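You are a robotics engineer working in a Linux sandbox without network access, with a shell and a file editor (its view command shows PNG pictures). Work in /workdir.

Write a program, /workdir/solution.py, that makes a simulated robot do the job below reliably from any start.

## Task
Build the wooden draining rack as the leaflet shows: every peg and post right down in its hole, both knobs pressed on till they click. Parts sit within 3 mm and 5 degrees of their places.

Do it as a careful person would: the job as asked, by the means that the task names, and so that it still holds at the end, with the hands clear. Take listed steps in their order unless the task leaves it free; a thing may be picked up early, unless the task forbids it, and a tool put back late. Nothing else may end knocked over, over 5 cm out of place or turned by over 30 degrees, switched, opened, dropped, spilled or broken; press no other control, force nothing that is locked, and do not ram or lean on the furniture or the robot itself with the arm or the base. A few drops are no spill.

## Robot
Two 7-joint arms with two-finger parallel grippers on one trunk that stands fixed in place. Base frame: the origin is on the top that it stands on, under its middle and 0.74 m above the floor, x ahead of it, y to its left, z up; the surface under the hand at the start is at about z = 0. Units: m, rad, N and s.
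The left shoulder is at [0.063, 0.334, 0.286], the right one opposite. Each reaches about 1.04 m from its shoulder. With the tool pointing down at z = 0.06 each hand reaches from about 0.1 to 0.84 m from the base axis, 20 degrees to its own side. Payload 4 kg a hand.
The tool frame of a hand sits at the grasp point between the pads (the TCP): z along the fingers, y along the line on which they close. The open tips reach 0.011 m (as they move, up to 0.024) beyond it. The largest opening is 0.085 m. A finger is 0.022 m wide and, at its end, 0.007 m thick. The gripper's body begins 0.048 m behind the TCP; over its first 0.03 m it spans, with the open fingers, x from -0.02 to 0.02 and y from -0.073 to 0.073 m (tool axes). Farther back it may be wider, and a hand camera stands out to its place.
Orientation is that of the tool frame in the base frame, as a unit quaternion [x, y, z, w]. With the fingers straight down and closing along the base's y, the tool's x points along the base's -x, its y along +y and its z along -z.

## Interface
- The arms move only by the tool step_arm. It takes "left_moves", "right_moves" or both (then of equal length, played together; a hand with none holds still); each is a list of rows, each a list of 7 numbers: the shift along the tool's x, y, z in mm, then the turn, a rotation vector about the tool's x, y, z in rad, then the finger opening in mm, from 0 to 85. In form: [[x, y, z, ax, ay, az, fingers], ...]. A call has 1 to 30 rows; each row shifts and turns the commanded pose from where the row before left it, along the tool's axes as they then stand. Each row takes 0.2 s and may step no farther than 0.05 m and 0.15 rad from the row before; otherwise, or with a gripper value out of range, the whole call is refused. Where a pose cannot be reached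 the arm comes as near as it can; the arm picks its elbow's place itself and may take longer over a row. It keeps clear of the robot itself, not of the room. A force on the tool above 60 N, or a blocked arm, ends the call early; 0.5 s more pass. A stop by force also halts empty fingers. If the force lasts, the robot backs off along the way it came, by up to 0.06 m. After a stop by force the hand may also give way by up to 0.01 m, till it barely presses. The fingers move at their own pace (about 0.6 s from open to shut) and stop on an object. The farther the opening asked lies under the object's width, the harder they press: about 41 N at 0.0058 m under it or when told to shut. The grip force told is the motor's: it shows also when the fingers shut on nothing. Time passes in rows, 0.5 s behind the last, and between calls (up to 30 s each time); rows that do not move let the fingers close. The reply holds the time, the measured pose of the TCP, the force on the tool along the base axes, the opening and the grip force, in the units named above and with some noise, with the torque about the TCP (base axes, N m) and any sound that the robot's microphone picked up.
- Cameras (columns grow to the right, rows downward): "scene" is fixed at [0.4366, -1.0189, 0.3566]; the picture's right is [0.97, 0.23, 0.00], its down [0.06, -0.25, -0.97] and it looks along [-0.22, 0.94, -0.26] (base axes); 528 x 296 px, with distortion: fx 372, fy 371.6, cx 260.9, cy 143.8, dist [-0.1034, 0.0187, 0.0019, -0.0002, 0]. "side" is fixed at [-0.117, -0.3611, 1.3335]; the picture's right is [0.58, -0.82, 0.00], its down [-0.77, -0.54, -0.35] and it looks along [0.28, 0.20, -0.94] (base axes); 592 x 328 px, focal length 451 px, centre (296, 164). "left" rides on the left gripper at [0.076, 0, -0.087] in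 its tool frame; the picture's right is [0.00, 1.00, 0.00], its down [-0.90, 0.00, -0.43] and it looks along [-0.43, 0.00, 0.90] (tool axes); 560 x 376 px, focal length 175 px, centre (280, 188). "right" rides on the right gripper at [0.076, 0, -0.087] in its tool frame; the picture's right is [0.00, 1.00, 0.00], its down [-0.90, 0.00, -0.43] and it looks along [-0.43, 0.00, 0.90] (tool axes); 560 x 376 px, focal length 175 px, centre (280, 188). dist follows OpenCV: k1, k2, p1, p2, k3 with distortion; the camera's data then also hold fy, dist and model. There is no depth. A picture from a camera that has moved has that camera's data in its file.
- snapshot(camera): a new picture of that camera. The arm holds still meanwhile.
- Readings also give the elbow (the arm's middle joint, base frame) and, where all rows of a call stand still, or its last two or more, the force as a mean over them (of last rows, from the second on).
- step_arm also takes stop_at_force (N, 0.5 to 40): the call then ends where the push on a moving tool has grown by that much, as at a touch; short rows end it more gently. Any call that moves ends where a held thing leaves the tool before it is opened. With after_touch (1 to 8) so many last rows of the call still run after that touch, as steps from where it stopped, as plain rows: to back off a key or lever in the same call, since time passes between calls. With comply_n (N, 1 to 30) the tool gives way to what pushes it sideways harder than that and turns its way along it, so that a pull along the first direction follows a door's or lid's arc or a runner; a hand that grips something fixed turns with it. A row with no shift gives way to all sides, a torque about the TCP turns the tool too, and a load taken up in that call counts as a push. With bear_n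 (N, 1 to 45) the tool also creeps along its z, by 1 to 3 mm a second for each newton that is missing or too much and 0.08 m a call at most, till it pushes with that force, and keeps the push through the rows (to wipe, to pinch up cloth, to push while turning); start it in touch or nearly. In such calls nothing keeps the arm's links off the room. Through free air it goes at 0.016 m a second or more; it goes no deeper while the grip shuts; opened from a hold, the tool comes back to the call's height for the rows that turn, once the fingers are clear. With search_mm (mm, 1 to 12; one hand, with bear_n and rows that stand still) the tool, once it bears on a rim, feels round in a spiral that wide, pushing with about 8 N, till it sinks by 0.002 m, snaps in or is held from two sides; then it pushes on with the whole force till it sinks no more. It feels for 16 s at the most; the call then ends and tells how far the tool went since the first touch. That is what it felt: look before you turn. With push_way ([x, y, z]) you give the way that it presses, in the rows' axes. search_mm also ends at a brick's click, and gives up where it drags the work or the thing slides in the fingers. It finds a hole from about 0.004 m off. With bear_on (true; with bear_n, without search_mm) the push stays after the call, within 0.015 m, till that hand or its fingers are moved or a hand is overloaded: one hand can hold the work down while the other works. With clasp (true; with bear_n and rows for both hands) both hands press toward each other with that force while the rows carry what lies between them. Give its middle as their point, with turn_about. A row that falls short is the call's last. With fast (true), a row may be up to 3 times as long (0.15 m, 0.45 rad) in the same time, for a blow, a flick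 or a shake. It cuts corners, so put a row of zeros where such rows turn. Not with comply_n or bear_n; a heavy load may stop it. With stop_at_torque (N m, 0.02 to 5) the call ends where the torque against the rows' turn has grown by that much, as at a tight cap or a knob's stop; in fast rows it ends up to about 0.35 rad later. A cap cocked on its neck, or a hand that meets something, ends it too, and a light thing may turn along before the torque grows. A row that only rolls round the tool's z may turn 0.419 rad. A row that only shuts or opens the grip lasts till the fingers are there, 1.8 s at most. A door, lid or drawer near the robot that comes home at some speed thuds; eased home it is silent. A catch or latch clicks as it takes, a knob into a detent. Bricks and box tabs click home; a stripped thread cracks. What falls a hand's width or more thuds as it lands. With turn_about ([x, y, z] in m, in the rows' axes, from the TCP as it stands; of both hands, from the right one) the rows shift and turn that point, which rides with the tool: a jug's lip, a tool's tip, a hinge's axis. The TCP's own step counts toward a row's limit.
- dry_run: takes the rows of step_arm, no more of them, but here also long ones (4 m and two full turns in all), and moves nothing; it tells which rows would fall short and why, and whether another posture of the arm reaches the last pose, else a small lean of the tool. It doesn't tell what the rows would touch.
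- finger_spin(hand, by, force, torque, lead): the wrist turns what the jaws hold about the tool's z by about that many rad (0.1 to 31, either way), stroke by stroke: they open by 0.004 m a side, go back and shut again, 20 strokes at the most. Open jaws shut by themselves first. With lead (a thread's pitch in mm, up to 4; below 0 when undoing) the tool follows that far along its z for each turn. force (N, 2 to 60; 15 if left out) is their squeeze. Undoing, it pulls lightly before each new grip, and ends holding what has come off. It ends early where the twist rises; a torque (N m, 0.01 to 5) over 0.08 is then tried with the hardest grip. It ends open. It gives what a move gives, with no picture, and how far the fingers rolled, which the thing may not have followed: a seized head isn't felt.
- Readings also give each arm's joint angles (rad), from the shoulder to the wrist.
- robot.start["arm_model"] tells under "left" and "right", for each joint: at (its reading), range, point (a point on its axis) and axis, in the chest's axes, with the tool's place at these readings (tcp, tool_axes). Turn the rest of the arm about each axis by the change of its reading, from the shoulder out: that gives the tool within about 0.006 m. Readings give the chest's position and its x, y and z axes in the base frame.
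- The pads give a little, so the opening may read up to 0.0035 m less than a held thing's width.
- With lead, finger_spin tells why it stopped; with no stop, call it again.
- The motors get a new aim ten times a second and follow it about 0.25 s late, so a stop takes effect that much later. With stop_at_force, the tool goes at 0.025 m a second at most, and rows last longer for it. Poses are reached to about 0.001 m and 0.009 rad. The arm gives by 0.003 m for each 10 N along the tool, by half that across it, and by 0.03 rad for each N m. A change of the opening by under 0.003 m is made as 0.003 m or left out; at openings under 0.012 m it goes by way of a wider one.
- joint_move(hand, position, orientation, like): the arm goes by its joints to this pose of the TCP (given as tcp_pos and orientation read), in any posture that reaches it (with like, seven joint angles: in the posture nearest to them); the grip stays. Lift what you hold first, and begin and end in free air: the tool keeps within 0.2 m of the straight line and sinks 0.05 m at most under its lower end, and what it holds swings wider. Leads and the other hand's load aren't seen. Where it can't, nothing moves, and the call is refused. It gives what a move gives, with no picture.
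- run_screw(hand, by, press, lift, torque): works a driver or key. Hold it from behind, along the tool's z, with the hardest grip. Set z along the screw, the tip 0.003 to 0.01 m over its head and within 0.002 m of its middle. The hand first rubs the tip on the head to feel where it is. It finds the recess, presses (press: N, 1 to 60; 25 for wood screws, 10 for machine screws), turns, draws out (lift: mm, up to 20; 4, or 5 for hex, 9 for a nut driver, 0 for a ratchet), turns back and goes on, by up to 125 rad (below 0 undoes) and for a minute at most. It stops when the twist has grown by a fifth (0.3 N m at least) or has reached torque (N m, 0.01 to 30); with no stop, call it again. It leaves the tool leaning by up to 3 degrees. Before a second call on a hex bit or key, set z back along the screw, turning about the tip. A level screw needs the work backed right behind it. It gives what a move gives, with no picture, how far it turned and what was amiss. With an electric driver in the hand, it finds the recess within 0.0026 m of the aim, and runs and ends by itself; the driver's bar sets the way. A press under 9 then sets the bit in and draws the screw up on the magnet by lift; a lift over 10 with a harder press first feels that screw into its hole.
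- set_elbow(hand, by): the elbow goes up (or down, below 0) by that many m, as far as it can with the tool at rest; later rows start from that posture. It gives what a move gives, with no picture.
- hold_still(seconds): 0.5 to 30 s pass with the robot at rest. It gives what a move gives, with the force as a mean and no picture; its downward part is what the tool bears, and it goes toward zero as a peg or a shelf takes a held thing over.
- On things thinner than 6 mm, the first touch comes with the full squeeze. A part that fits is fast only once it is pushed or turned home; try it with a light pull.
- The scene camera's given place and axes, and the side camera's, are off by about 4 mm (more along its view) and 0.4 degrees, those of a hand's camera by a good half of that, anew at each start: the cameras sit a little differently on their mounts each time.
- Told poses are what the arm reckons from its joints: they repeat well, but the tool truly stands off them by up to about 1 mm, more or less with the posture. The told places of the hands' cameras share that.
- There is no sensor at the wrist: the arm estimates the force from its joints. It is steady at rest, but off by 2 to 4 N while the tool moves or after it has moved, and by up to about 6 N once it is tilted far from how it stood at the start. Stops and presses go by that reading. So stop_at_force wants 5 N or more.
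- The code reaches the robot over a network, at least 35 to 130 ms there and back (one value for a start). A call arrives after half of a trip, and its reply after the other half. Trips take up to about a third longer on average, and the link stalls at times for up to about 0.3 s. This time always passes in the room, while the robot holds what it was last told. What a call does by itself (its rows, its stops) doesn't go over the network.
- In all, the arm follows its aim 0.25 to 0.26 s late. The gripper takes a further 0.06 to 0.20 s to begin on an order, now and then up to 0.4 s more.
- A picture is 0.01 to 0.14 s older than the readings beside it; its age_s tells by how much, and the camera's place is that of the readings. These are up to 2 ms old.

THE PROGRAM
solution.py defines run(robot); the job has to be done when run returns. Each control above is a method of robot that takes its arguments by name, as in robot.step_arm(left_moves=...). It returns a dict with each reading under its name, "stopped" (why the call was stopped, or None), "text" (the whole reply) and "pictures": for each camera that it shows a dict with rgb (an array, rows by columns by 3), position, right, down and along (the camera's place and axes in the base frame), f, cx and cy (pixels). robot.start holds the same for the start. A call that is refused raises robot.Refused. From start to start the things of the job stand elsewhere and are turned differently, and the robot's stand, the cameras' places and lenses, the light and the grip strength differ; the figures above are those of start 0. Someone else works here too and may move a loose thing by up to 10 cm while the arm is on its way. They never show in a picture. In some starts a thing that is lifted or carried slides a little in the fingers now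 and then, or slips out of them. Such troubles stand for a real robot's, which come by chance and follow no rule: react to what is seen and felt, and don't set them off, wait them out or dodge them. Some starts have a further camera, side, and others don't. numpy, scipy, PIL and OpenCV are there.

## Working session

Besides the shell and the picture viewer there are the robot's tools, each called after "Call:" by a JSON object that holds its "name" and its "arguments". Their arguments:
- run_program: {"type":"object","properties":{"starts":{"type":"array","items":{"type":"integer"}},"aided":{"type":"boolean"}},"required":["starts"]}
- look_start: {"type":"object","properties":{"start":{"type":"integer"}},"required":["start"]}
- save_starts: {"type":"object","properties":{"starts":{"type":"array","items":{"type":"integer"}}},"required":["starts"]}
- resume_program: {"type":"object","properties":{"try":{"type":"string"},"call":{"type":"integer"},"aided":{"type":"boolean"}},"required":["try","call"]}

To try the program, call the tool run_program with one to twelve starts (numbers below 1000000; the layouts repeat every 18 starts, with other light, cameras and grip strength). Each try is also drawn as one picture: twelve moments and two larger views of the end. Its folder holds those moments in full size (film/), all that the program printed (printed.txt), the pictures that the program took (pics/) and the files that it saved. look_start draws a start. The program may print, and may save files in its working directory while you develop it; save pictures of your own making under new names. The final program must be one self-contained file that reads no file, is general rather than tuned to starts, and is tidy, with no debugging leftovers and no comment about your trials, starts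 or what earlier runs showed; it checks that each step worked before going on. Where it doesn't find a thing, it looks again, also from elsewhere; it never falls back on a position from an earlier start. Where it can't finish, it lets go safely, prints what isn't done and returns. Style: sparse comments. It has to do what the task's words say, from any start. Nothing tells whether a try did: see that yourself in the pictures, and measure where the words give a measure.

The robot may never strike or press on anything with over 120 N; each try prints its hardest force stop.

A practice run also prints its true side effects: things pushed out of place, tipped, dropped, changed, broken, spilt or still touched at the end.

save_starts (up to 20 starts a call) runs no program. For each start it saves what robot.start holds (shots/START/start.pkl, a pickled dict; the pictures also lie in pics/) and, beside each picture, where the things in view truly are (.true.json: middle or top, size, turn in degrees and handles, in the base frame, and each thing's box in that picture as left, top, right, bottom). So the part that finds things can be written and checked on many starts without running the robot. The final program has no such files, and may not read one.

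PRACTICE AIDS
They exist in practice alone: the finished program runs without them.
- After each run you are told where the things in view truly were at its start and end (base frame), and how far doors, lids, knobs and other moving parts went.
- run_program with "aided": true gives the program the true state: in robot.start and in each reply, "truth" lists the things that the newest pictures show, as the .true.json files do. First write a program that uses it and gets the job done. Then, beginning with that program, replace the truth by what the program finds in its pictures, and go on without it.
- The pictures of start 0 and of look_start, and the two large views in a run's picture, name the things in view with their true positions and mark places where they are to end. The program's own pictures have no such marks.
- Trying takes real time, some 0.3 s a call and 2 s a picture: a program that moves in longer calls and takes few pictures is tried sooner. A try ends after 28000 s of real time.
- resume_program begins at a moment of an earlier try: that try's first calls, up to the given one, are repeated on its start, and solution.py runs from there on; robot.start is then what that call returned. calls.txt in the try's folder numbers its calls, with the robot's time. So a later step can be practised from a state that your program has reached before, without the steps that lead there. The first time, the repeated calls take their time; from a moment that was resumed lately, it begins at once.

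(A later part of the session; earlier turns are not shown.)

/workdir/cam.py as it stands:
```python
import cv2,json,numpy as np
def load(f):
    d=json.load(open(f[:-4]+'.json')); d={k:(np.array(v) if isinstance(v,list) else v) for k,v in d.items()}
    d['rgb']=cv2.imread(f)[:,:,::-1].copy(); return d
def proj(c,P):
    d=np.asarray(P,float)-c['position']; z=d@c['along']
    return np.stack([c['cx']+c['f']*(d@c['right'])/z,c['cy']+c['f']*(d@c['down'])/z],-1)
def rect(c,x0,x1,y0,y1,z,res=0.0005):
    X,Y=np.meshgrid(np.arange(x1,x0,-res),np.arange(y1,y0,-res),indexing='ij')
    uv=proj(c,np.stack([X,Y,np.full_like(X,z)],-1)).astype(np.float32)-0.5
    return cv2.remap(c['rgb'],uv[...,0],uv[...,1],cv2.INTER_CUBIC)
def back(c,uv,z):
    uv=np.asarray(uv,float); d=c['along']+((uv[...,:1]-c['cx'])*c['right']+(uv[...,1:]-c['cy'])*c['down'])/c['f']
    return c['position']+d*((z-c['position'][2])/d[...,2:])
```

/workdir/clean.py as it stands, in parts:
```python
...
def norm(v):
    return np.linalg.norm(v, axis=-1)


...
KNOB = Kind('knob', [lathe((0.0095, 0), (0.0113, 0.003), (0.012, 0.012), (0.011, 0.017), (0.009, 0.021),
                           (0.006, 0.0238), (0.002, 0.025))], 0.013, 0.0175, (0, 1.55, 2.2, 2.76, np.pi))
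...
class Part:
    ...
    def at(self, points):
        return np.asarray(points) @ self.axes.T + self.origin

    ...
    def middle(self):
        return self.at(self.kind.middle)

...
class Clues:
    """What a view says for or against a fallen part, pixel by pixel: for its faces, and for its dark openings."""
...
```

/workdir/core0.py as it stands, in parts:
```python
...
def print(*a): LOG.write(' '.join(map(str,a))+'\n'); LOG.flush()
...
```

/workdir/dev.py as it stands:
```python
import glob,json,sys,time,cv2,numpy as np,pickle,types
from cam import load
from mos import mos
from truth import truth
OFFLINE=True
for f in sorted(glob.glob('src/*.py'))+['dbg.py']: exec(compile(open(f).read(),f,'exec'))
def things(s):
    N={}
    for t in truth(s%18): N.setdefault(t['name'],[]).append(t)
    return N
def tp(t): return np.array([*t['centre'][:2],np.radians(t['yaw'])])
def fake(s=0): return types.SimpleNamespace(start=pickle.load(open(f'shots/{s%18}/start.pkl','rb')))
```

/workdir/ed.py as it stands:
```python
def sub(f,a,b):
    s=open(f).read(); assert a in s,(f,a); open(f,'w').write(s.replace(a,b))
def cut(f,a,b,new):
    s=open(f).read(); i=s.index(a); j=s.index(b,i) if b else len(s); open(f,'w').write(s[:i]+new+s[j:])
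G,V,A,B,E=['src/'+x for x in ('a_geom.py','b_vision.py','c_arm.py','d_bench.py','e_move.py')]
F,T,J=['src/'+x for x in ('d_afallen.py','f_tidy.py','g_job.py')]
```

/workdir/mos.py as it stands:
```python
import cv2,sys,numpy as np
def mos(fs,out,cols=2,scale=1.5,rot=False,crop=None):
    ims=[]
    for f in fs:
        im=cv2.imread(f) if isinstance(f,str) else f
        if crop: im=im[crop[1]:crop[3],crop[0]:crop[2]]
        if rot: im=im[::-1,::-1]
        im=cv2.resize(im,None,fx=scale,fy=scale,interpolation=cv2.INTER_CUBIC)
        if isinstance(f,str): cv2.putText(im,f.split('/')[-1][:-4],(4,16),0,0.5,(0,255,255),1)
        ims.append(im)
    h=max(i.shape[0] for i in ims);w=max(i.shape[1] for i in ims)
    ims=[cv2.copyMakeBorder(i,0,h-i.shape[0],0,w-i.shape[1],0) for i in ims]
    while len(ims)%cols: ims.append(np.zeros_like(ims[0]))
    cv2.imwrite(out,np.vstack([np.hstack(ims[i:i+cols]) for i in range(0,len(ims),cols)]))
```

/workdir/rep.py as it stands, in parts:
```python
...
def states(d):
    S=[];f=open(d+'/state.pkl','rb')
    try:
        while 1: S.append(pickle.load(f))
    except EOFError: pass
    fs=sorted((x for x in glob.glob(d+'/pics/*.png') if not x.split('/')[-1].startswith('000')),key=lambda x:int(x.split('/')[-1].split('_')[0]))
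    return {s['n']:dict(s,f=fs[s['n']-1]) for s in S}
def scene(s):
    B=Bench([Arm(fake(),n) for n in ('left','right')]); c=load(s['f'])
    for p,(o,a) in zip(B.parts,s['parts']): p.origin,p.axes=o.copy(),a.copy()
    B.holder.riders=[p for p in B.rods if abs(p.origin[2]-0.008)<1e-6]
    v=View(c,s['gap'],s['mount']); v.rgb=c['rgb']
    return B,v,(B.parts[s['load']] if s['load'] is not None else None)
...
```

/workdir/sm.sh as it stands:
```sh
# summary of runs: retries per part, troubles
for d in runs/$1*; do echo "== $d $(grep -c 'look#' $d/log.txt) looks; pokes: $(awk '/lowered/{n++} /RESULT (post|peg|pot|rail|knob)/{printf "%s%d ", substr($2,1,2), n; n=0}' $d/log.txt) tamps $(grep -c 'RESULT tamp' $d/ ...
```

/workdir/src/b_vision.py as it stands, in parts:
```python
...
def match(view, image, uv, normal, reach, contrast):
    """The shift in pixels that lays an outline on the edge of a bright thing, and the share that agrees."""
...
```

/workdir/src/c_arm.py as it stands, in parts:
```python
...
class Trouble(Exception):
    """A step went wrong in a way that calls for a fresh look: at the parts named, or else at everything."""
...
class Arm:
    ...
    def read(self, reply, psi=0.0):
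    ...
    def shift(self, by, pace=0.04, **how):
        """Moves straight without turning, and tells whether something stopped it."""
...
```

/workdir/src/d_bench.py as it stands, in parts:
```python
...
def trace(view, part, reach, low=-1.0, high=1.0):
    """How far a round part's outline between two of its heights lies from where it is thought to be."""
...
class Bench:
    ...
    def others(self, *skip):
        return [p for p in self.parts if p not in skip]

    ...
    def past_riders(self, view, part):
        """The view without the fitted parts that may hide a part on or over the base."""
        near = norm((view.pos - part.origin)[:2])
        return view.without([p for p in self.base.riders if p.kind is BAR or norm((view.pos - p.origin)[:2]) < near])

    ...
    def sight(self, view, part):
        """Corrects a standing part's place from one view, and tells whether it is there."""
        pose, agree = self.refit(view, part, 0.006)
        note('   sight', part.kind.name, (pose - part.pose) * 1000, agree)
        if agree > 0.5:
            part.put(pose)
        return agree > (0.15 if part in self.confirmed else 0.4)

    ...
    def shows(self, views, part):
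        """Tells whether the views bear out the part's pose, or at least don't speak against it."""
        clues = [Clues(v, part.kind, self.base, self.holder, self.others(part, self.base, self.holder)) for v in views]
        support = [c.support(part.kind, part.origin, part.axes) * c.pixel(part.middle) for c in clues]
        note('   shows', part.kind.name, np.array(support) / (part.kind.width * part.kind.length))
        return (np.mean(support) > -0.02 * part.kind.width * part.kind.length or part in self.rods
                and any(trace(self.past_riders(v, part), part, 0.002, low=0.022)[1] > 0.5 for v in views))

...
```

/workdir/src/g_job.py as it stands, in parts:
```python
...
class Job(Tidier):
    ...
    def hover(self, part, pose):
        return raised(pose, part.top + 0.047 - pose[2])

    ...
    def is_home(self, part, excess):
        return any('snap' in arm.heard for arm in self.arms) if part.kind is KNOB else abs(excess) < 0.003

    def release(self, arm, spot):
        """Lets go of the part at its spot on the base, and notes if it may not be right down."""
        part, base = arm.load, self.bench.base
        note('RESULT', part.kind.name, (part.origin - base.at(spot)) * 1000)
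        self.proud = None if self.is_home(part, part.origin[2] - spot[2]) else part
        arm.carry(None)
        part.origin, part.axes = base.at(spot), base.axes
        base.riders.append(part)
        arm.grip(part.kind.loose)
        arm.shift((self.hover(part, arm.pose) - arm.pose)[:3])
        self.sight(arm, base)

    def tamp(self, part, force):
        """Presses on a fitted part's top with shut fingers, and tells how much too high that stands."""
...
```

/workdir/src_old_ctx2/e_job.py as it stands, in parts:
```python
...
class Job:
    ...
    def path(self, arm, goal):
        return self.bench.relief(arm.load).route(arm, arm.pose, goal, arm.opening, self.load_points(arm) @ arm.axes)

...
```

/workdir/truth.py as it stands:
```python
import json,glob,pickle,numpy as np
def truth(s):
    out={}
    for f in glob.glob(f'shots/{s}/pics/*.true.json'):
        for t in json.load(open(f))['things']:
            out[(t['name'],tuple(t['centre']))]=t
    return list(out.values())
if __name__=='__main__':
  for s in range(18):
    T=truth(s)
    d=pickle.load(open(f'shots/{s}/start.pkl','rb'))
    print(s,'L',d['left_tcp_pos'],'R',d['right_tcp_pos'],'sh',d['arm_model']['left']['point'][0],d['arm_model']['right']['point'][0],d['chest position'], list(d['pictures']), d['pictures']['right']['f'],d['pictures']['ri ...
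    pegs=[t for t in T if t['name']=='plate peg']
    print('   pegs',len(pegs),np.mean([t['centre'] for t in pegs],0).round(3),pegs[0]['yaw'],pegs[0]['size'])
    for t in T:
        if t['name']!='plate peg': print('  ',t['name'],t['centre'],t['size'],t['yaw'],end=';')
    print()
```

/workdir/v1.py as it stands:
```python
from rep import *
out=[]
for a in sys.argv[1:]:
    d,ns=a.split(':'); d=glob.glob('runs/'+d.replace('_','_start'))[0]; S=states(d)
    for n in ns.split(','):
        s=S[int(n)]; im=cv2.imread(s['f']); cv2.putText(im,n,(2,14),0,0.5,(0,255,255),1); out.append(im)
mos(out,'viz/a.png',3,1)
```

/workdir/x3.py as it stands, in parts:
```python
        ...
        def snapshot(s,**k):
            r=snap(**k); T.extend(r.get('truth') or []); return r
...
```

```bash
cd /workdir; sh sm.sh 032; f=runs/032_start1011/log.txt; grep -B9 -A1 "TROUBLE" $f | grep -v "dry " | cut -c1-200; echo; grep "^plan\|^take\|^set\|^shove\|RESULT\|hunt\|swing" runs/032_start1003/log.txt | cut -c1-170
```

```text
== runs/032_start1001 100 looks; pokes: po1 po1 ra1 kn1 kn1 pe1 pe1 pe1 pe1 pe1 pe1 pe1 pe1 po1  tamps 1 swings 0 maxcost 47.349 
== runs/032_start1002 98 looks; pokes: po1 po1 ra1 kn1 kn1 pe1 pe1 pe1 pe1 pe1 pe1 pe1 pe1 po1  tamps 0 swings 0 maxcost 44.289 
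== runs/032_start1003 130 looks; pokes: po1 po1 ra1 kn1 kn1 pe1 pe1 pe1 pe2 pe1 pe1 pe1 pe1 po1 kn1  tamps 1 swings 0 maxcost 47.019 
== runs/032_start1004 100 looks; pokes: po1 po1 ra1 kn1 kn1 pe1 pe1 pe1 pe1 pe1 pe1 pe1 pe1 po1  tamps 1 swings 0 maxcost 51.890 
== runs/032_start1006 102 looks; pokes: po1 po1 ra1 kn1 kn1 pe1 pe1 pe2 pe2 pe1 pe1 pe1 pe1 po1  tamps 0 swings 0 maxcost 50.239 
== runs/032_start1007 121 looks; pokes: po1 po1 ra1 kn1 kn1 pe1 pe1 pe1 pe1 pe1 pe1 pe1 pe1 po1  tamps 2 swings 0 maxcost 44.790 the rail slipped out of the fingers;
== runs/032_start1008 100 looks; pokes: po1 po1 ra1 kn1 kn1 pe1 pe1 pe1 pe1 pe1 pe1 pe2 pe1 po1  tamps 0 swings 0 maxcost 48.907 
== runs/032_start1009 98 looks; pokes: po1 po1 ra1 kn1 kn1 pe1 pe1 pe1 pe1 pe1 pe1 pe1 pe1 po1  tamps 0 swings 0 maxcost 48.500 
== runs/032_start1010 102 looks; pokes: po1 po1 ra1 kn1 kn1 pe1 pe1 pe1 pe1 pe1 pe1 pe1 pe1 po1  tamps 2 swings 0 maxcost 44.820 
== runs/032_start1011 138 looks; pokes: po1 po1 ra1 kn1 kn1 pe1 pe1 pe1 pe1 pe1 pe1 pe1 pe1 po1  tamps 1 swings 0 maxcost 48.493 the base is not where it was;the pot is not where it was;
== runs/032_start1012 98 looks; pokes: po1 po1 ra1 kn1 kn1 pe1 pe1 pe1 pe1 pe1 pe1 pe1 pe1 po1  tamps 0 swings 0 maxcost 48.702 
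== runs/032_start1014 101 looks; pokes: po1 po1 ra1 kn1 kn1 pe1 pe1 pe1 pe1 pe1 pe1 pe1 pe1 po1  tamps 0 swings 0 maxcost 48.473 
      l t359 2 [261.7 -353.3 29.1] -2.091 -0.306 F-2,-1,-0 e461/14 g23.5    
      l t360 3 [261.6 -353.9 53.9] -2.091 -0.306 F-2,-1,0 e473/14 g23.5 foot [258.9 -358.5 24.8]   
      l t364 17 [350.6 -195.8 223.1] -0.257 -0.307 F-1,-0,0 e624/3 g23.5 foot [355.8 -197.0 194.0]   
    look#41 l
   sight base [1.779 0.532 -3.366] 0.525
      l t365 1 [351.3 -195.6 217.6] -0.259 -0.307 F0,-0,1 e622/4 g23.5 foot [356.5 -196.8 188.5] {'stop_a': 12}  
    look#42 l
   sight base [-0.303 0.058 2.442] 0.368
TROUBLE the base is not where it was
--
      r t798 12 [331.6 -498.8 399.6] -0.263 0.001 F-0,-2,1 e707/-0 g73.3    
      r t801 12 [353.0 -313.7 401.2] 0.754 0.144 F1,0,2 e706/0 g73.3    
    look#108 r
   sight pot [0.731 0.319 -0.000] 0.889
      r t812 7 [351.0 -314.2 141.3] 0.749 0.145 F1,0,3 e687/1 g73.3  {'stop_a': 12}  
    look#109 r
   sight pot [-0.1 4.4 0.0] 0.062
TROUBLE the pot is not where it was

plan post 1.640 left 0.034 [0.431 0.220 0.130 -1.786 0.150] [0.168 0.109 0.132 -1.117 0.150]
RESULT post [0.525 -1.765 -0.500]
plan post 0.000 left 0.034 [0.428 0.266 0.130 -0.173 0.000] [0.379 -0.033 0.132 -0.851 0.000]
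RESULT post [1.793 -2.008 -0.400]
plan rail 5.040 left 0.042 [0.488 -0.085 0.029 -1.515 -0.300] [0.277 0.034 0.174 -0.594 -0.300]
RESULT rail [0.625 -1.847 -0.154]
plan knob 44.350 left 0.042 [0.328 -0.178 0.030 1.312 0.150] [0.168 0.108 0.189 -0.523 0.150]
RESULT knob [0.8 -2.2 -5.7]
plan knob 47.019 right 0.042 [0.213 -0.223 0.030 0.607 0.300] [0.374 -0.034 0.189 3.249 0.300]
RESULT knob [3.668 2.703 -3.395]
RESULT tamp knob -10.614 True
plan peg 4.500 left 0.030 [0.388 0.215 0.097 -1.033 0.450] [0.155 0.068 0.099 -2.117 0.450]
RESULT peg [-0.002 -0.138 -0.285]
plan peg 1.920 left 0.030 [0.384 0.263 0.098 -0.005 0.150] [0.187 0.047 0.100 -2.246 0.150]
RESULT peg [-0.662 -1.332 -1.899]
plan peg 2.470 left 0.030 [0.342 0.214 0.098 -0.491 0.150] [0.220 0.024 0.100 -2.186 0.150]
RESULT peg [0.210 -1.317 -1.300]
plan peg 1.900 left 0.030 [0.339 0.259 0.098 -0.049 0.150] [0.253 0.002 0.100 -2.236 0.150]
RESULT peg [0.272 -1.246 -0.298]
plan peg 0.630 left 0.030 [0.298 0.211 0.098 -0.566 0.150] [0.122 0.021 0.100 -1.672 0.150]
RESULT peg [0.360 -2.169 -0.301]
plan peg 0.530 left 0.030 [0.294 0.256 0.098 -0.007 0.150] [0.156 -0.001 0.100 -1.190 0.150]
RESULT peg [0.654 -2.644 -2.597]
plan peg 0.709 left 0.030 [0.252 0.207 0.098 -1.367 0.150] [0.189 -0.024 0.100 -1.222 0.150]
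RESULT peg [0.619 -2.959 -2.809]
plan peg 0.760 left 0.030 [0.251 0.252 0.098 -0.389 0.300] [0.222 -0.047 0.100 -1.066 0.300]
RESULT peg [-0.392 -0.243 -2.118]
plan pot 1.104 left 0.073 [0.343 -0.263 0.079 1.274 0.150] [0.302 -0.069 0.089 -1.626 0.150]
RESULT pot [-0.578 -1.141 1.602]
   hunt knob 3 ((0.359 [0.409 0.093 0.012] [-1.846 1.550]) (-0.041 [0.379 -0.034 0.171] [-0.000 0.000]) (-0.047 [0.554 -0.061 0.012] [1.579 1.550]))
   hunt knob 6 ((0.393 [0.409 0.093 0.012] [-1.811 1.550]))
take knob 9.265 left 0.042 [0.409 0.095 0.029 -1.745 -0.150] [0.409 0.095 0.053 -1.745 -0.150]
set knob 8.788 [0.301 -0.235 0.030 0.783 -0.130]
   hunt knob 3 ((0.329 [0.302 -0.238 0.013] [0.182 2.760]) (0.057 [0.558 -0.040 0.012] [1.021 2.200]) (0.000 [0.384 -0.043 0.171] [-0.000 0.000]))
   hunt knob 6 ((0.364 [0.302 -0.237 0.012] [0.700 1.550]))
take knob 0.786 left 0.042 [0.310 -0.230 0.027 0.698 0.600] [0.310 -0.230 0.051 0.698 0.600]
set knob -4.756 [0.262 -0.259 0.023 -2.463 -0.949]
   hunt knob 5 ((0.273 [0.251 -0.269 0.013] [-0.000 0.000]) (0.000 [0.374 -0.046 0.171] [0.000 0.000]))
   hunt knob 6 ((0.318 [0.250 -0.269 0.013] [0.000 0.000]))
plan knob 45.001 left 0.042 [0.252 -0.268 0.030 0.336 0.150] [0.378 -0.036 0.189 -1.852 0.150]
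RESULT knob [-0.1 -3.2 -5.9]
```

```bash
cd /workdir; f=runs/032_start1003/log.txt; grep -B38 -A4 "RESULT tamp" $f | grep -v "dry " | cut -c1-220; grep -h "RESULT tamp" runs/03[0-2]*/log.txt runs/02[2-8]*/log.txt | awk '{printf "%s %s %s; ", $3,$4,$5}'
```

```text
      r t282 13 [213.3 -223.2 401.3] 0.606 0.291 F3,1,-0 e704/1 g41.7    
    look#37 r
   sight knob [-0.458 -0.011 0.000] 1.000
      r t296 9 [211.9 -223.4 70.5] 0.606 0.294 F1,1,2 e652/14 g41.7  {'stop_a': 12}  
    look#38 r
   sight knob [1.397 1.435 0.000] 0.990
      r t297 1 [214.8 -221.7 70.6] 0.606 0.305 F0,1,-1 e650/14 g41.7    
      r t299 2 [213.7 -222.0 29.8] 0.606 0.305 F2,2,0 e622/14 g41.7  {'stop_a': 8}  
      r t300 2 [213.7 -221.9 29.9] 0.606 0.305 F2,2,0 e623/13 g23.1    
      r t301 3 [213.3 -221.9 54.9] 0.608 0.302 F2,1,-2 e640/15 g23.1 foot [209.3 -224.6 25.0]   
      r t304 12 [319.3 -200.0 138.9] 1.867 0.309 F-0,1,-0 e662/23 g23.1 foot [320.9 -204.8 109.0]   
      r t307 12 [375.1 -33.7 223.1] 3.242 0.306 F2,-0,-0 e642/52 g23.1 foot [380.0 -33.1 193.2]   
    look#39 r
   sight base [0.880 0.501 -1.255] 0.890
      r t308 1 [373.9 -33.5 218.9] 3.243 0.304 F2,-0,1 e641/52 g23.1 foot [378.7 -32.9 189.0] {'stop_a': 12}  
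    look#40 r
   sight base [0.034 0.418 0.501] 0.911
   gauge [0.958 -0.125 0.000] 0.985
      r t309 1 [373.5 -33.4 203.1] 3.243 0.304 F2,-0,0 e637/54 g23.1 foot [379.3 -32.9 173.2] {'stop_a': 8}  
      r t310 1 [374.3 -32.8 204.2] 3.244 0.304 F0,1,0 e637/54 g23.1 foot [380.1 -32.3 174.3] {'stop_a': 8}  
      r t312 6 [376.1 -32.2 192.8] 3.241 0.306 F2,1,1 e633/55 g23.1 foot [381.9 -31.7 162.9] {'stop_a': 10} STOP  the force on the tool changed by as much as was a 
   lowered 0 [2.088 0.577 3.906]
      r t314 6 [377.2 -30.1 185.4] 3.243 0.322 F6,-0,31 e632/55 g23.1 foot [383.5 -29.6 155.6] {'bear_n': 30}  (heard: pop)
RESULT knob [3.668 2.703 -3.395]
      r t316 2 [377.2 -29.8 185.9] 3.243 0.324 F2,2,-0 e633/54 g37.6    (heard: snap, thud)
      r t316 2 [375.8 -33.0 215.9] 3.243 0.300 F1,1,-1 e641/51 g37.6    
    look#41 r
   sight base [-0.030 0.245 -1.539] 0.909
      r t320 11 [349.7 -75.8 238.0] 1.995 0.152 F1,1,-1 e663/25 g0.0    
      r t322 10 [379.6 -32.6 236.8] 0.749 0.003 F-1,0,-1 e664/14 g0.0    
    look#42 r
   sight base [-0.156 -0.661 -0.128] 0.822
    look#43 r
   sight base [0.055 -0.076 0.180] 0.869
      r t324 1 [380.1 -33.1 218.3] 0.752 0.002 F3,2,1 e661/14 g0.0  {'stop_a': 8}  
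      r t325 7 [380.2 -32.8 197.1] 0.752 0.002 F1,1,2 e656/15 g0.0  {'stop_a': 8}  
RESULT tamp knob -10.614 True
      r t326 1 [379.8 -32.5 228.1] 0.752 0.001 F0,3,-0 e663/14 g0.0    
plan peg 4.500 left 0.030 [0.388 0.215 0.097 -1.033 0.450] [0.155 0.068 0.099 -2.117 0.450]
      r t331 19 [450.0 -371.3 400.0] -0.096 -0.000 F1,2,-2 e698/1 g0.0    
rail -0.713 False; peg 0.988 False; peg 0.186 True; knob -10.614 True; peg -0.014 False; peg 0.087 True; peg 0.187 True; peg 0.486 True; peg 0.487 True; knob -0.107 True; knob -0.610 True; peg -0.312 False; peg -0.112 False; knob -9.714 False; knob -9.914 False; knob -4.710 False; knob -10.214 False; knob -10.413 False; knob -9.514 False; post -0.013 False; 
```

```bash
cd /workdir; grep -ho "(heard: [^)]*)" runs/*/log.txt | sort | uniq -c; grep -B3 -A3 "heard: pop" runs/*/log.txt | cut -c1-200 | head -60; python3 v1.py 032_1003:40,41,43 032_1011:40,41,42
```

```text
      1 (heard: pop)
    163 (heard: snap)
      1 (heard: snap, thud)
      2 (heard: thud hardest press of base, trunk or arm so far: 70 N stops so far: 1)
     77 (heard: thud)
runs/032_start1003/log.txt-      r t310 1 [374.3 -32.8 204.2] 3.244 0.304 F0,1,0 e637/54 g23.1 foot [380.1 -32.3 174.3] {'stop_a': 8}  
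runs/032_start1003/log.txt-      r t312 6 [376.1 -32.2 192.8] 3.241 0.306 F2,1,1 e633/55 g23.1 foot [381.9 -31.7 162.9] {'stop_a': 10} STOP  the force on the tool changed by as much as was a 
runs/032_start1003/log.txt-   lowered 0 [2.088 0.577 3.906]
runs/032_start1003/log.txt:      r t314 6 [377.2 -30.1 185.4] 3.243 0.322 F6,-0,31 e632/55 g23.1 foot [383.5 -29.6 155.6] {'bear_n': 30}  (heard: pop)
runs/032_start1003/log.txt-RESULT knob [3.668 2.703 -3.395]
runs/032_start1003/log.txt-      r t316 2 [377.2 -29.8 185.9] 3.243 0.324 F2,2,-0 e633/54 g37.6    (heard: snap, thud)
runs/032_start1003/log.txt-      r t316 2 [375.8 -33.0 215.9] 3.243 0.300 F1,1,-1 e641/51 g37.6    
```

View /workdir/viz/a.png

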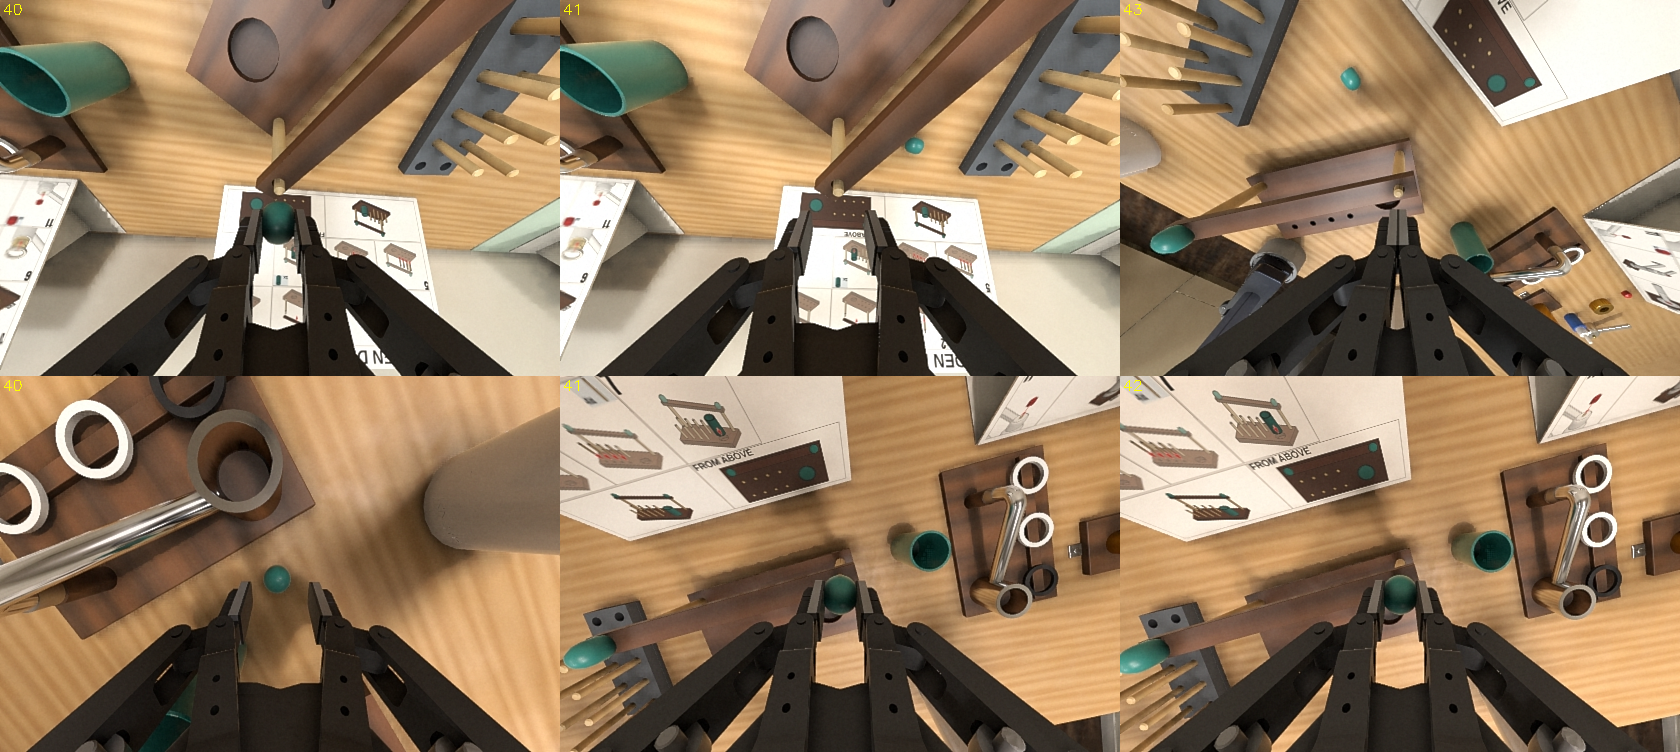

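```bash
cd /workdir; cat > /tmp/e.py <<'EOF'
from ed import *
sub(B, """        clues = [Clues(v, part.kind, self.base, self.holder, self.others(part, self.base, self.holder)) for v in views]
""", """        higher = [p for p in self.others(part) if p.top > part.middle[2] + 0.002]
        clues = [Clues(v, part.kind, self.base, self.holder, higher) for v in views]
""")
EOF
PYTHONPATH=. python3 /tmp/e.py; cat > t_rel.py <<'EOF'
from rep import *
import re,dev
rows=[]; rec=[]
dev.note=lambda *a: rec.append(a)
ds=sorted(glob.glob('runs/02[2-9]*')+glob.glob('runs/03*'))
for d in ds[int(sys.argv[1])::2]:
    if not os.path.exists(d+'/state.pkl'): continue
    L=open(d+'/log.txt').read().split('\n'); want=None; eps=[]
    for i,l in enumerate(L):
        if l.startswith('RESULT') and 'tamp' not in l: want=l.split()[1]
        if l.startswith('TROUBLE'): want=None
        m=re.match(r'\s+look#(\d+)',l)
        if m and want: eps.append((int(m.group(1)),want)); want=None
    try: S=states(d)
    except Exception: continue
    J=Job(fake())
    for n,kind in eps:
        B,v,p=scene(S[n]); prev=S[n-1]['load']
        if prev is None: continue
        B.base.riders=[q for q in B.parts[2:] if any(norm(q.origin-B.base.at(s[2]))<0.0015 for s in J.steps)]
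        q=B.parts[prev]; B.sight(v,B.base); rec.clear()
        ok=B.shows([v],q)
        tr=trace(B.past_riders(v,q),q,0.002,low=0.022)[1] if q in B.rods else 0
        rows.append((d,n,q.kind.name,ok,float(rec[-1][2][0]),tr))
pickle.dump(rows,open('/tmp/rel%s.pkl'%sys.argv[1],'wb'))
EOF
(python3 t_rel.py 0 & python3 t_rel.py 1; wait); python3 - <<'EOF'
import pickle,numpy as np
R=pickle.load(open('/tmp/rel0.pkl','rb'))+pickle.load(open('/tmp/rel1.pkl','rb'))
for k in ('post','rail','knob','peg','pot'):
    r=[x for x in R if x[2]==k]; print(k,len(r),np.round(np.percentile([x[4] for x in r],[0,1,5,25,50,75,100]),3),np.round(np.percentile([x[5] for x in r],[0,1,5,25,50]),2))
print([(x[0][5:],x[1],x[2],round(x[4],3),round(x[5],2)) for x in R if not x[3]])
EOF
```

```text
post 131 [0.088 0.093 0.137 0.171 0.189 0.205 0.271] [0.04 0.05 0.17 0.32 0.5 ]
rail 66 [-0.028 -0.011  0.001  0.016  0.029  0.044  0.072] [0. 0. 0. 0. 0.]
knob 111 [-0.439 -0.382  0.304  0.372  0.4    0.413  0.444] [0. 0. 0. 0. 0.]
peg 463 [-0.03  -0.     0.055  0.134  0.176  0.196  0.256] [0.   0.02 0.34 0.65 0.76]
pot 57 [0.483 0.5   0.585 0.626 0.729 0.806 0.849] [0. 0. 0. 0. 0.]
[('029_start493', 31, 'rail', -0.028, 0), ('031_start529', 96, 'peg', -0.03, np.float64(0.48)), ('032_start1003', 41, 'knob', -0.439, 0), ('027_start452', 220, 'knob', -0.426, 0)]
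```

```bash
cd /workdir; cat > /tmp/e.py <<'EOF'
from ed import *
sub(B, "np.mean(support) > -0.02 * part", "np.mean(support) > -0.045 * part")
sub(J, """        return any('snap' in arm.heard for arm in self.arms) if part.kind is KNOB else abs(excess) < 0.003
""", """        if part.kind is KNOB:
            return excess > -0.008 and any('snap' in arm.heard for arm in self.arms)
        return abs(excess) < 0.003
""")
sub(J, """        arm.shift((self.hover(part, arm.pose) - arm.pose)[:3])
        self.sight(arm, base)
""", """        arm.shift((self.hover(part, arm.pose) - arm.pose)[:3])
        if not self.bench.shows([self.sight(arm, base)], part):
            raise Trouble('the %s has not stayed in its place' % part.kind.name, part)
""")
EOF
PYTHONPATH=. python3 /tmp/e.py; awk '$0 ~ / 31[0-7]\.[0-9]/' runs/032_start1003/calls.txt | cut -c1-200 | head -12
```

```text
190 310.0 s step_arm
191 311.7 s step_arm
192 313.5 s step_arm
193 315.6 s step_arm
194 316.5 s step_arm
195 316.6 s snapshot
196 316.8 s dry_run
```

```bash
cd /workdir; cat > solution.py <<'EOF'
import numpy as np
from scipy.spatial.transform import Rotation
def show(tag,r):
    print(tag,np.round(np.array(r['right_tcp_pos'])*1000,1),np.round(r['right_wrist_force'],1),np.round(r['right_moment'],2),round(r['right_finger_gap']*1000,1),[l for l in r['text'].split('\n') if 'heard' in l or 'stop' in l])
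def run(robot):
    r=robot.start; show('start',r)
    A=Rotation.from_quat(r['right_orientation']).as_matrix()
    robot.snapshot(camera='right')
    r=robot.step_arm(right_moves=[[0]*7]*6,bear_n=30,push_way=(-A[2]).tolist()); show('press',r)
    robot.snapshot(camera='right')
    r=robot.hold_still(seconds=1); show('hold',r)
    r=robot.step_arm(right_moves=[[0]*6+[38]]*2); show('open',r)
    robot.snapshot(camera='right')
EOF
```

```text
(no output)
```

Call:
{"name": "resume_program", "arguments": {"try": "runs/032_start1003", "call": 191}}

```text
start 1003: the program ran to its end; ended at 317 s after 6 calls; force stops 0; side effects: none; picture: runs/033_start1003/film.png
truly, at the start (base frame, m): rack base middle [0.243, -0.004, 0.015], turned -34.0 degrees; plate peg middle [0.252, 0.208, 0.056], turned -86.0 degrees; plate peg middle [0.249, 0.253, 0.056], turned -86.0 degrees; plate peg middle [0.297, 0.212, 0.056], turned -86.0 degrees; plate peg middle [0.294, 0.256, 0.056], turned -86.0 degrees; plate peg middle [0.342, 0.215, 0.056], turned -86.0 degrees; plate peg middle [0.339, 0.26, 0.056], turned -86.0 degrees; plate peg middle [0.387, 0.218, 0.056], turned -86.0 degrees; plate peg middle [0.384, 0.263, 0.056], turned -86.0 degrees; rail post middle [0.432, 0.221, 0.089], turned -86.0 degrees; rail post middle [0.429, 0.266, 0.089], turned -86.0 degrees; cloth rail middle [0.487, -0.079, 0.007], turned -87.0 degrees; cutlery pot middle [0.339, -0.262, 0.048], turned 14.0 degrees; rail knob middle [0.326, -0.181, 0.013], turned -158.0 degrees; rail knob middle [0.207, -0.226, 0.013], turned -71.0 degrees; rack leaflet middle [0.624, 0.079, 0.133], turned -90.0 degrees
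truly, at the end (base frame, m): rack base middle [0.243, -0.004, 0.015], turned -34.0 degrees; plate peg middle [0.252, 0.208, 0.056], turned -86.0 degrees; plate peg middle [0.249, 0.253, 0.056], turned -86.0 degrees; plate peg middle [0.297, 0.212, 0.056], turned -86.0 degrees; plate peg middle [0.294, 0.256, 0.056], turned -86.0 degrees; plate peg middle [0.342, 0.215, 0.056], turned -86.0 degrees; plate peg middle [0.339, 0.26, 0.056], turned -86.0 degrees; plate peg middle [0.387, 0.218, 0.056], turned -86.0 degrees; plate peg middle [0.384, 0.263, 0.056], turned -86.0 degrees; rail post middle [0.167, 0.11, 0.091], turned -48.0 degrees; rail post middle [0.378, -0.033, 0.091], turned -125.0 degrees; cloth rail middle [0.272, 0.038, 0.152], turned -34.0 degrees; cutlery pot middle [0.339, -0.262, 0.048], turned 14.0 degrees; rail knob middle [0.167, 0.11, 0.172], turned 71.0 degrees; rail knob middle [0.495, 0.076, 0.012], turned -100.0 degrees; rack leaflet middle [0.624, 0.079, 0.133], turned -90.0 degrees
truly, parts that move: white pizza box lid flap turns from 90 (shut) to 0 (open) degrees: 0 at the start, 0 to 0 on the way, 0 at the end
start [376.1 -32.1 192.9] [1.6 0.8 0.9] [-0.03  0.23  0.12] 23.1 ["stopped in row 6 (right hand): the force on the tool changed by as much as was asked; the commanded pose now lies on the row's line, as far along as the tool got"]
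press [377.4 -29.9 185.5] [ 4.8 -2.4 28.2] [-0.28  0.16  0.2 ] 23.1 ['heard: pop']
hold [377.3 -29.9 185.4] [ 4.8 -2.3 28.3] [-0.3   0.18  0.21] 23.1 []
open [377.4 -29.6 185.9] [ 0.2  1.2 -1.2] [-0.12 -0.02  0.14] 37.6 ['heard: snap, thud']
```

```bash
cd /workdir; ls runs/033_start1003/pics | tail -5; python3 - <<'EOF'
from dev import *
fs=sorted(glob.glob('runs/033_start1003/pics/*right.png'))[-3:]
mos([cv2.resize(cv2.imread(f)[150:280,220:340],None,fx=4,fy=4,interpolation=cv2.INTER_CUBIC) for f in fs],'viz/a.png',3,1)
EOF
cat > solution.py <<'EOF'
import numpy as np
from scipy.spatial.transform import Rotation
def show(tag,r):
    print(tag,np.round(np.array(r['right_tcp_pos'])*1000,1),np.round(r['right_wrist_force'],1),np.round(r['right_moment'],2),round(r['right_finger_gap']*1000,1),[l for l in r['text'].split('\n') if 'heard' in l])
def run(robot):
    r=robot.start; show('start',r)
    A=Rotation.from_quat(r['right_orientation']).as_matrix()
    for f in (12,20,30,40):
        r=robot.step_arm(right_moves=[[0]*7]*6,bear_n=f,push_way=(-A[2]).tolist()); show('press%d'%f,r)
    r=robot.step_arm(right_moves=[[0]*6+[38]]*2); show('open',r)
    r=robot.hold_still(seconds=1); show('hold',r)
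EOF
```

```text
223_right.png
225_right.json
225_right.png
228_right.json
228_right.png
```

View /workdir/viz/a.png

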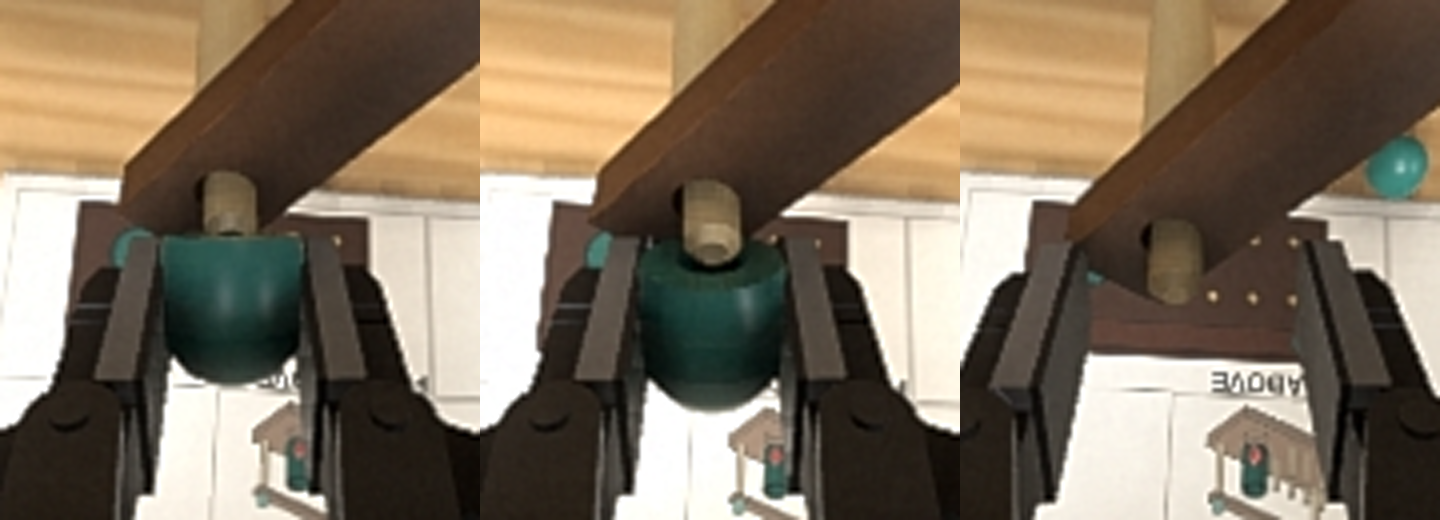

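Call:
{"name": "resume_program", "arguments": {"try": "runs/032_start1003", "call": 191}}

```text
start 1003: the program ran to its end; ended at 322 s after 6 calls; force stops 0; side effects: none; picture: runs/034_start1003/film.png
truly, at the start (base frame, m): rack base middle [0.243, -0.004, 0.015], turned -34.0 degrees; plate peg middle [0.252, 0.208, 0.056], turned -86.0 degrees; plate peg middle [0.249, 0.253, 0.056], turned -86.0 degrees; plate peg middle [0.297, 0.212, 0.056], turned -86.0 degrees; plate peg middle [0.294, 0.256, 0.056], turned -86.0 degrees; plate peg middle [0.342, 0.215, 0.056], turned -86.0 degrees; plate peg middle [0.339, 0.26, 0.056], turned -86.0 degrees; plate peg middle [0.387, 0.218, 0.056], turned -86.0 degrees; plate peg middle [0.384, 0.263, 0.056], turned -86.0 degrees; rail post middle [0.432, 0.221, 0.089], turned -86.0 degrees; rail post middle [0.429, 0.266, 0.089], turned -86.0 degrees; cloth rail middle [0.487, -0.079, 0.007], turned -87.0 degrees; cutlery pot middle [0.339, -0.262, 0.048], turned 14.0 degrees; rail knob middle [0.326, -0.181, 0.013], turned -158.0 degrees; rail knob middle [0.207, -0.226, 0.013], turned -71.0 degrees; rack leaflet middle [0.624, 0.079, 0.133], turned -90.0 degrees
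truly, at the end (base frame, m): rack base middle [0.243, -0.004, 0.015], turned -34.0 degrees; plate peg middle [0.252, 0.208, 0.056], turned -86.0 degrees; plate peg middle [0.249, 0.253, 0.056], turned -86.0 degrees; plate peg middle [0.297, 0.212, 0.056], turned -86.0 degrees; plate peg middle [0.294, 0.256, 0.056], turned -86.0 degrees; plate peg middle [0.342, 0.215, 0.056], turned -86.0 degrees; plate peg middle [0.339, 0.26, 0.056], turned -86.0 degrees; plate peg middle [0.387, 0.218, 0.056], turned -86.0 degrees; plate peg middle [0.384, 0.263, 0.056], turned -86.0 degrees; rail post middle [0.167, 0.11, 0.091], turned -47.0 degrees; rail post middle [0.378, -0.033, 0.091], turned -124.0 degrees; cloth rail middle [0.272, 0.038, 0.152], turned -34.0 degrees; cutlery pot middle [0.339, -0.262, 0.048], turned 14.0 degrees; rail knob middle [0.167, 0.11, 0.172], turned 72.0 degrees; rail knob middle [0.399, -0.082, 0.013], turned -45.0 degrees; rack leaflet middle [0.624, 0.079, 0.133], turned -90.0 degrees
start [376.1 -32.1 192.9] [1.6 0.8 0.9] [-0.03  0.23  0.12] 23.1 []
press12 [375.1 -31.1 190.4] [ 1.3 -0.1 13.3] [0.03 0.01 0.25] 23.1 []
press20 [376.1 -30.1 188.4] [ 4.5  1.9 18.8] [-0.27  0.34  0.19] 23.1 []
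press30 [377.  -30.1 185. ] [ 3.9 -2.5 29.5] [-0.27  0.1   0.24] 23.1 ['heard: pop']
press40 [377.4 -29.8 184.8] [ 1.1 -1.9 38.2] [-0.65 -0.16  0.19] 23.1 []
open [378.8 -30.1 185.7] [0.  0.1 0.8] [ 0.13 -0.01  0.17] 37.6 ['heard: snap, thud']
hold [378.9 -30.1 185.8] [0.1 0.1 0.8] [ 0.12 -0.02  0.18] 37.6 []
```

```bash
cd /workdir && ls && cat mk.sh fin.sh && wc -l src/*
```

```text
__pycache__
cam.py
clean.py
core0.py
dbg.py
dev.py
drops.py
e1.py
e10.py
e2.py
e3.py
e4.py
e5.py
e6.py
e7.py
e8.py
e9.py
ed.py
exp1.py
exp2.py
exp3.py
exp4.py
fin.sh
lay.py
lg.sh
lib0.py
lint.py
mk.sh
mos.py
pics
rep.py
runs
shots
sm.sh
solution.py
src
src_old_ctx2
src_old_ctx3
src_old_ctx4
src_old_ctx5
start0
stats.py
t1.py
t10.py
t11.py
t12.py
t13.py
t14.py
t15.py
t16.py
t16b.py
t17.py
t18.py
t19.py
t2.py
t20.py
t21.py
t22.py
t23.py
t24.py
t25.py
t26.py
t27.py
t28.py
t29.py
t3.py
t30.py
t4.py
t5.py
t6.py
t7.py
t8.py
t9.py
t_find.py
t_rel.py
t_shows.py
truth.py
v1.py
viz
x1.py
x2.py
x3.py
x_core.py
cat src/*.py dbg.py $1 > solution.py && python3 -m py_compile solution.py
cat src/*.py | grep -vE "^\s*note(_move)?\(" > clean.py && python3 -m py_compile clean.py && python3 lint.py clean.py && wc -l clean.py
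   236 src/a_geom.py
   327 src/b_vision.py
   276 src/c_arm.py
   179 src/d_afallen.py
   268 src/d_bench.py
   192 src/e_move.py
   190 src/f_tidy.py
   379 src/g_job.py
  2047 total
```

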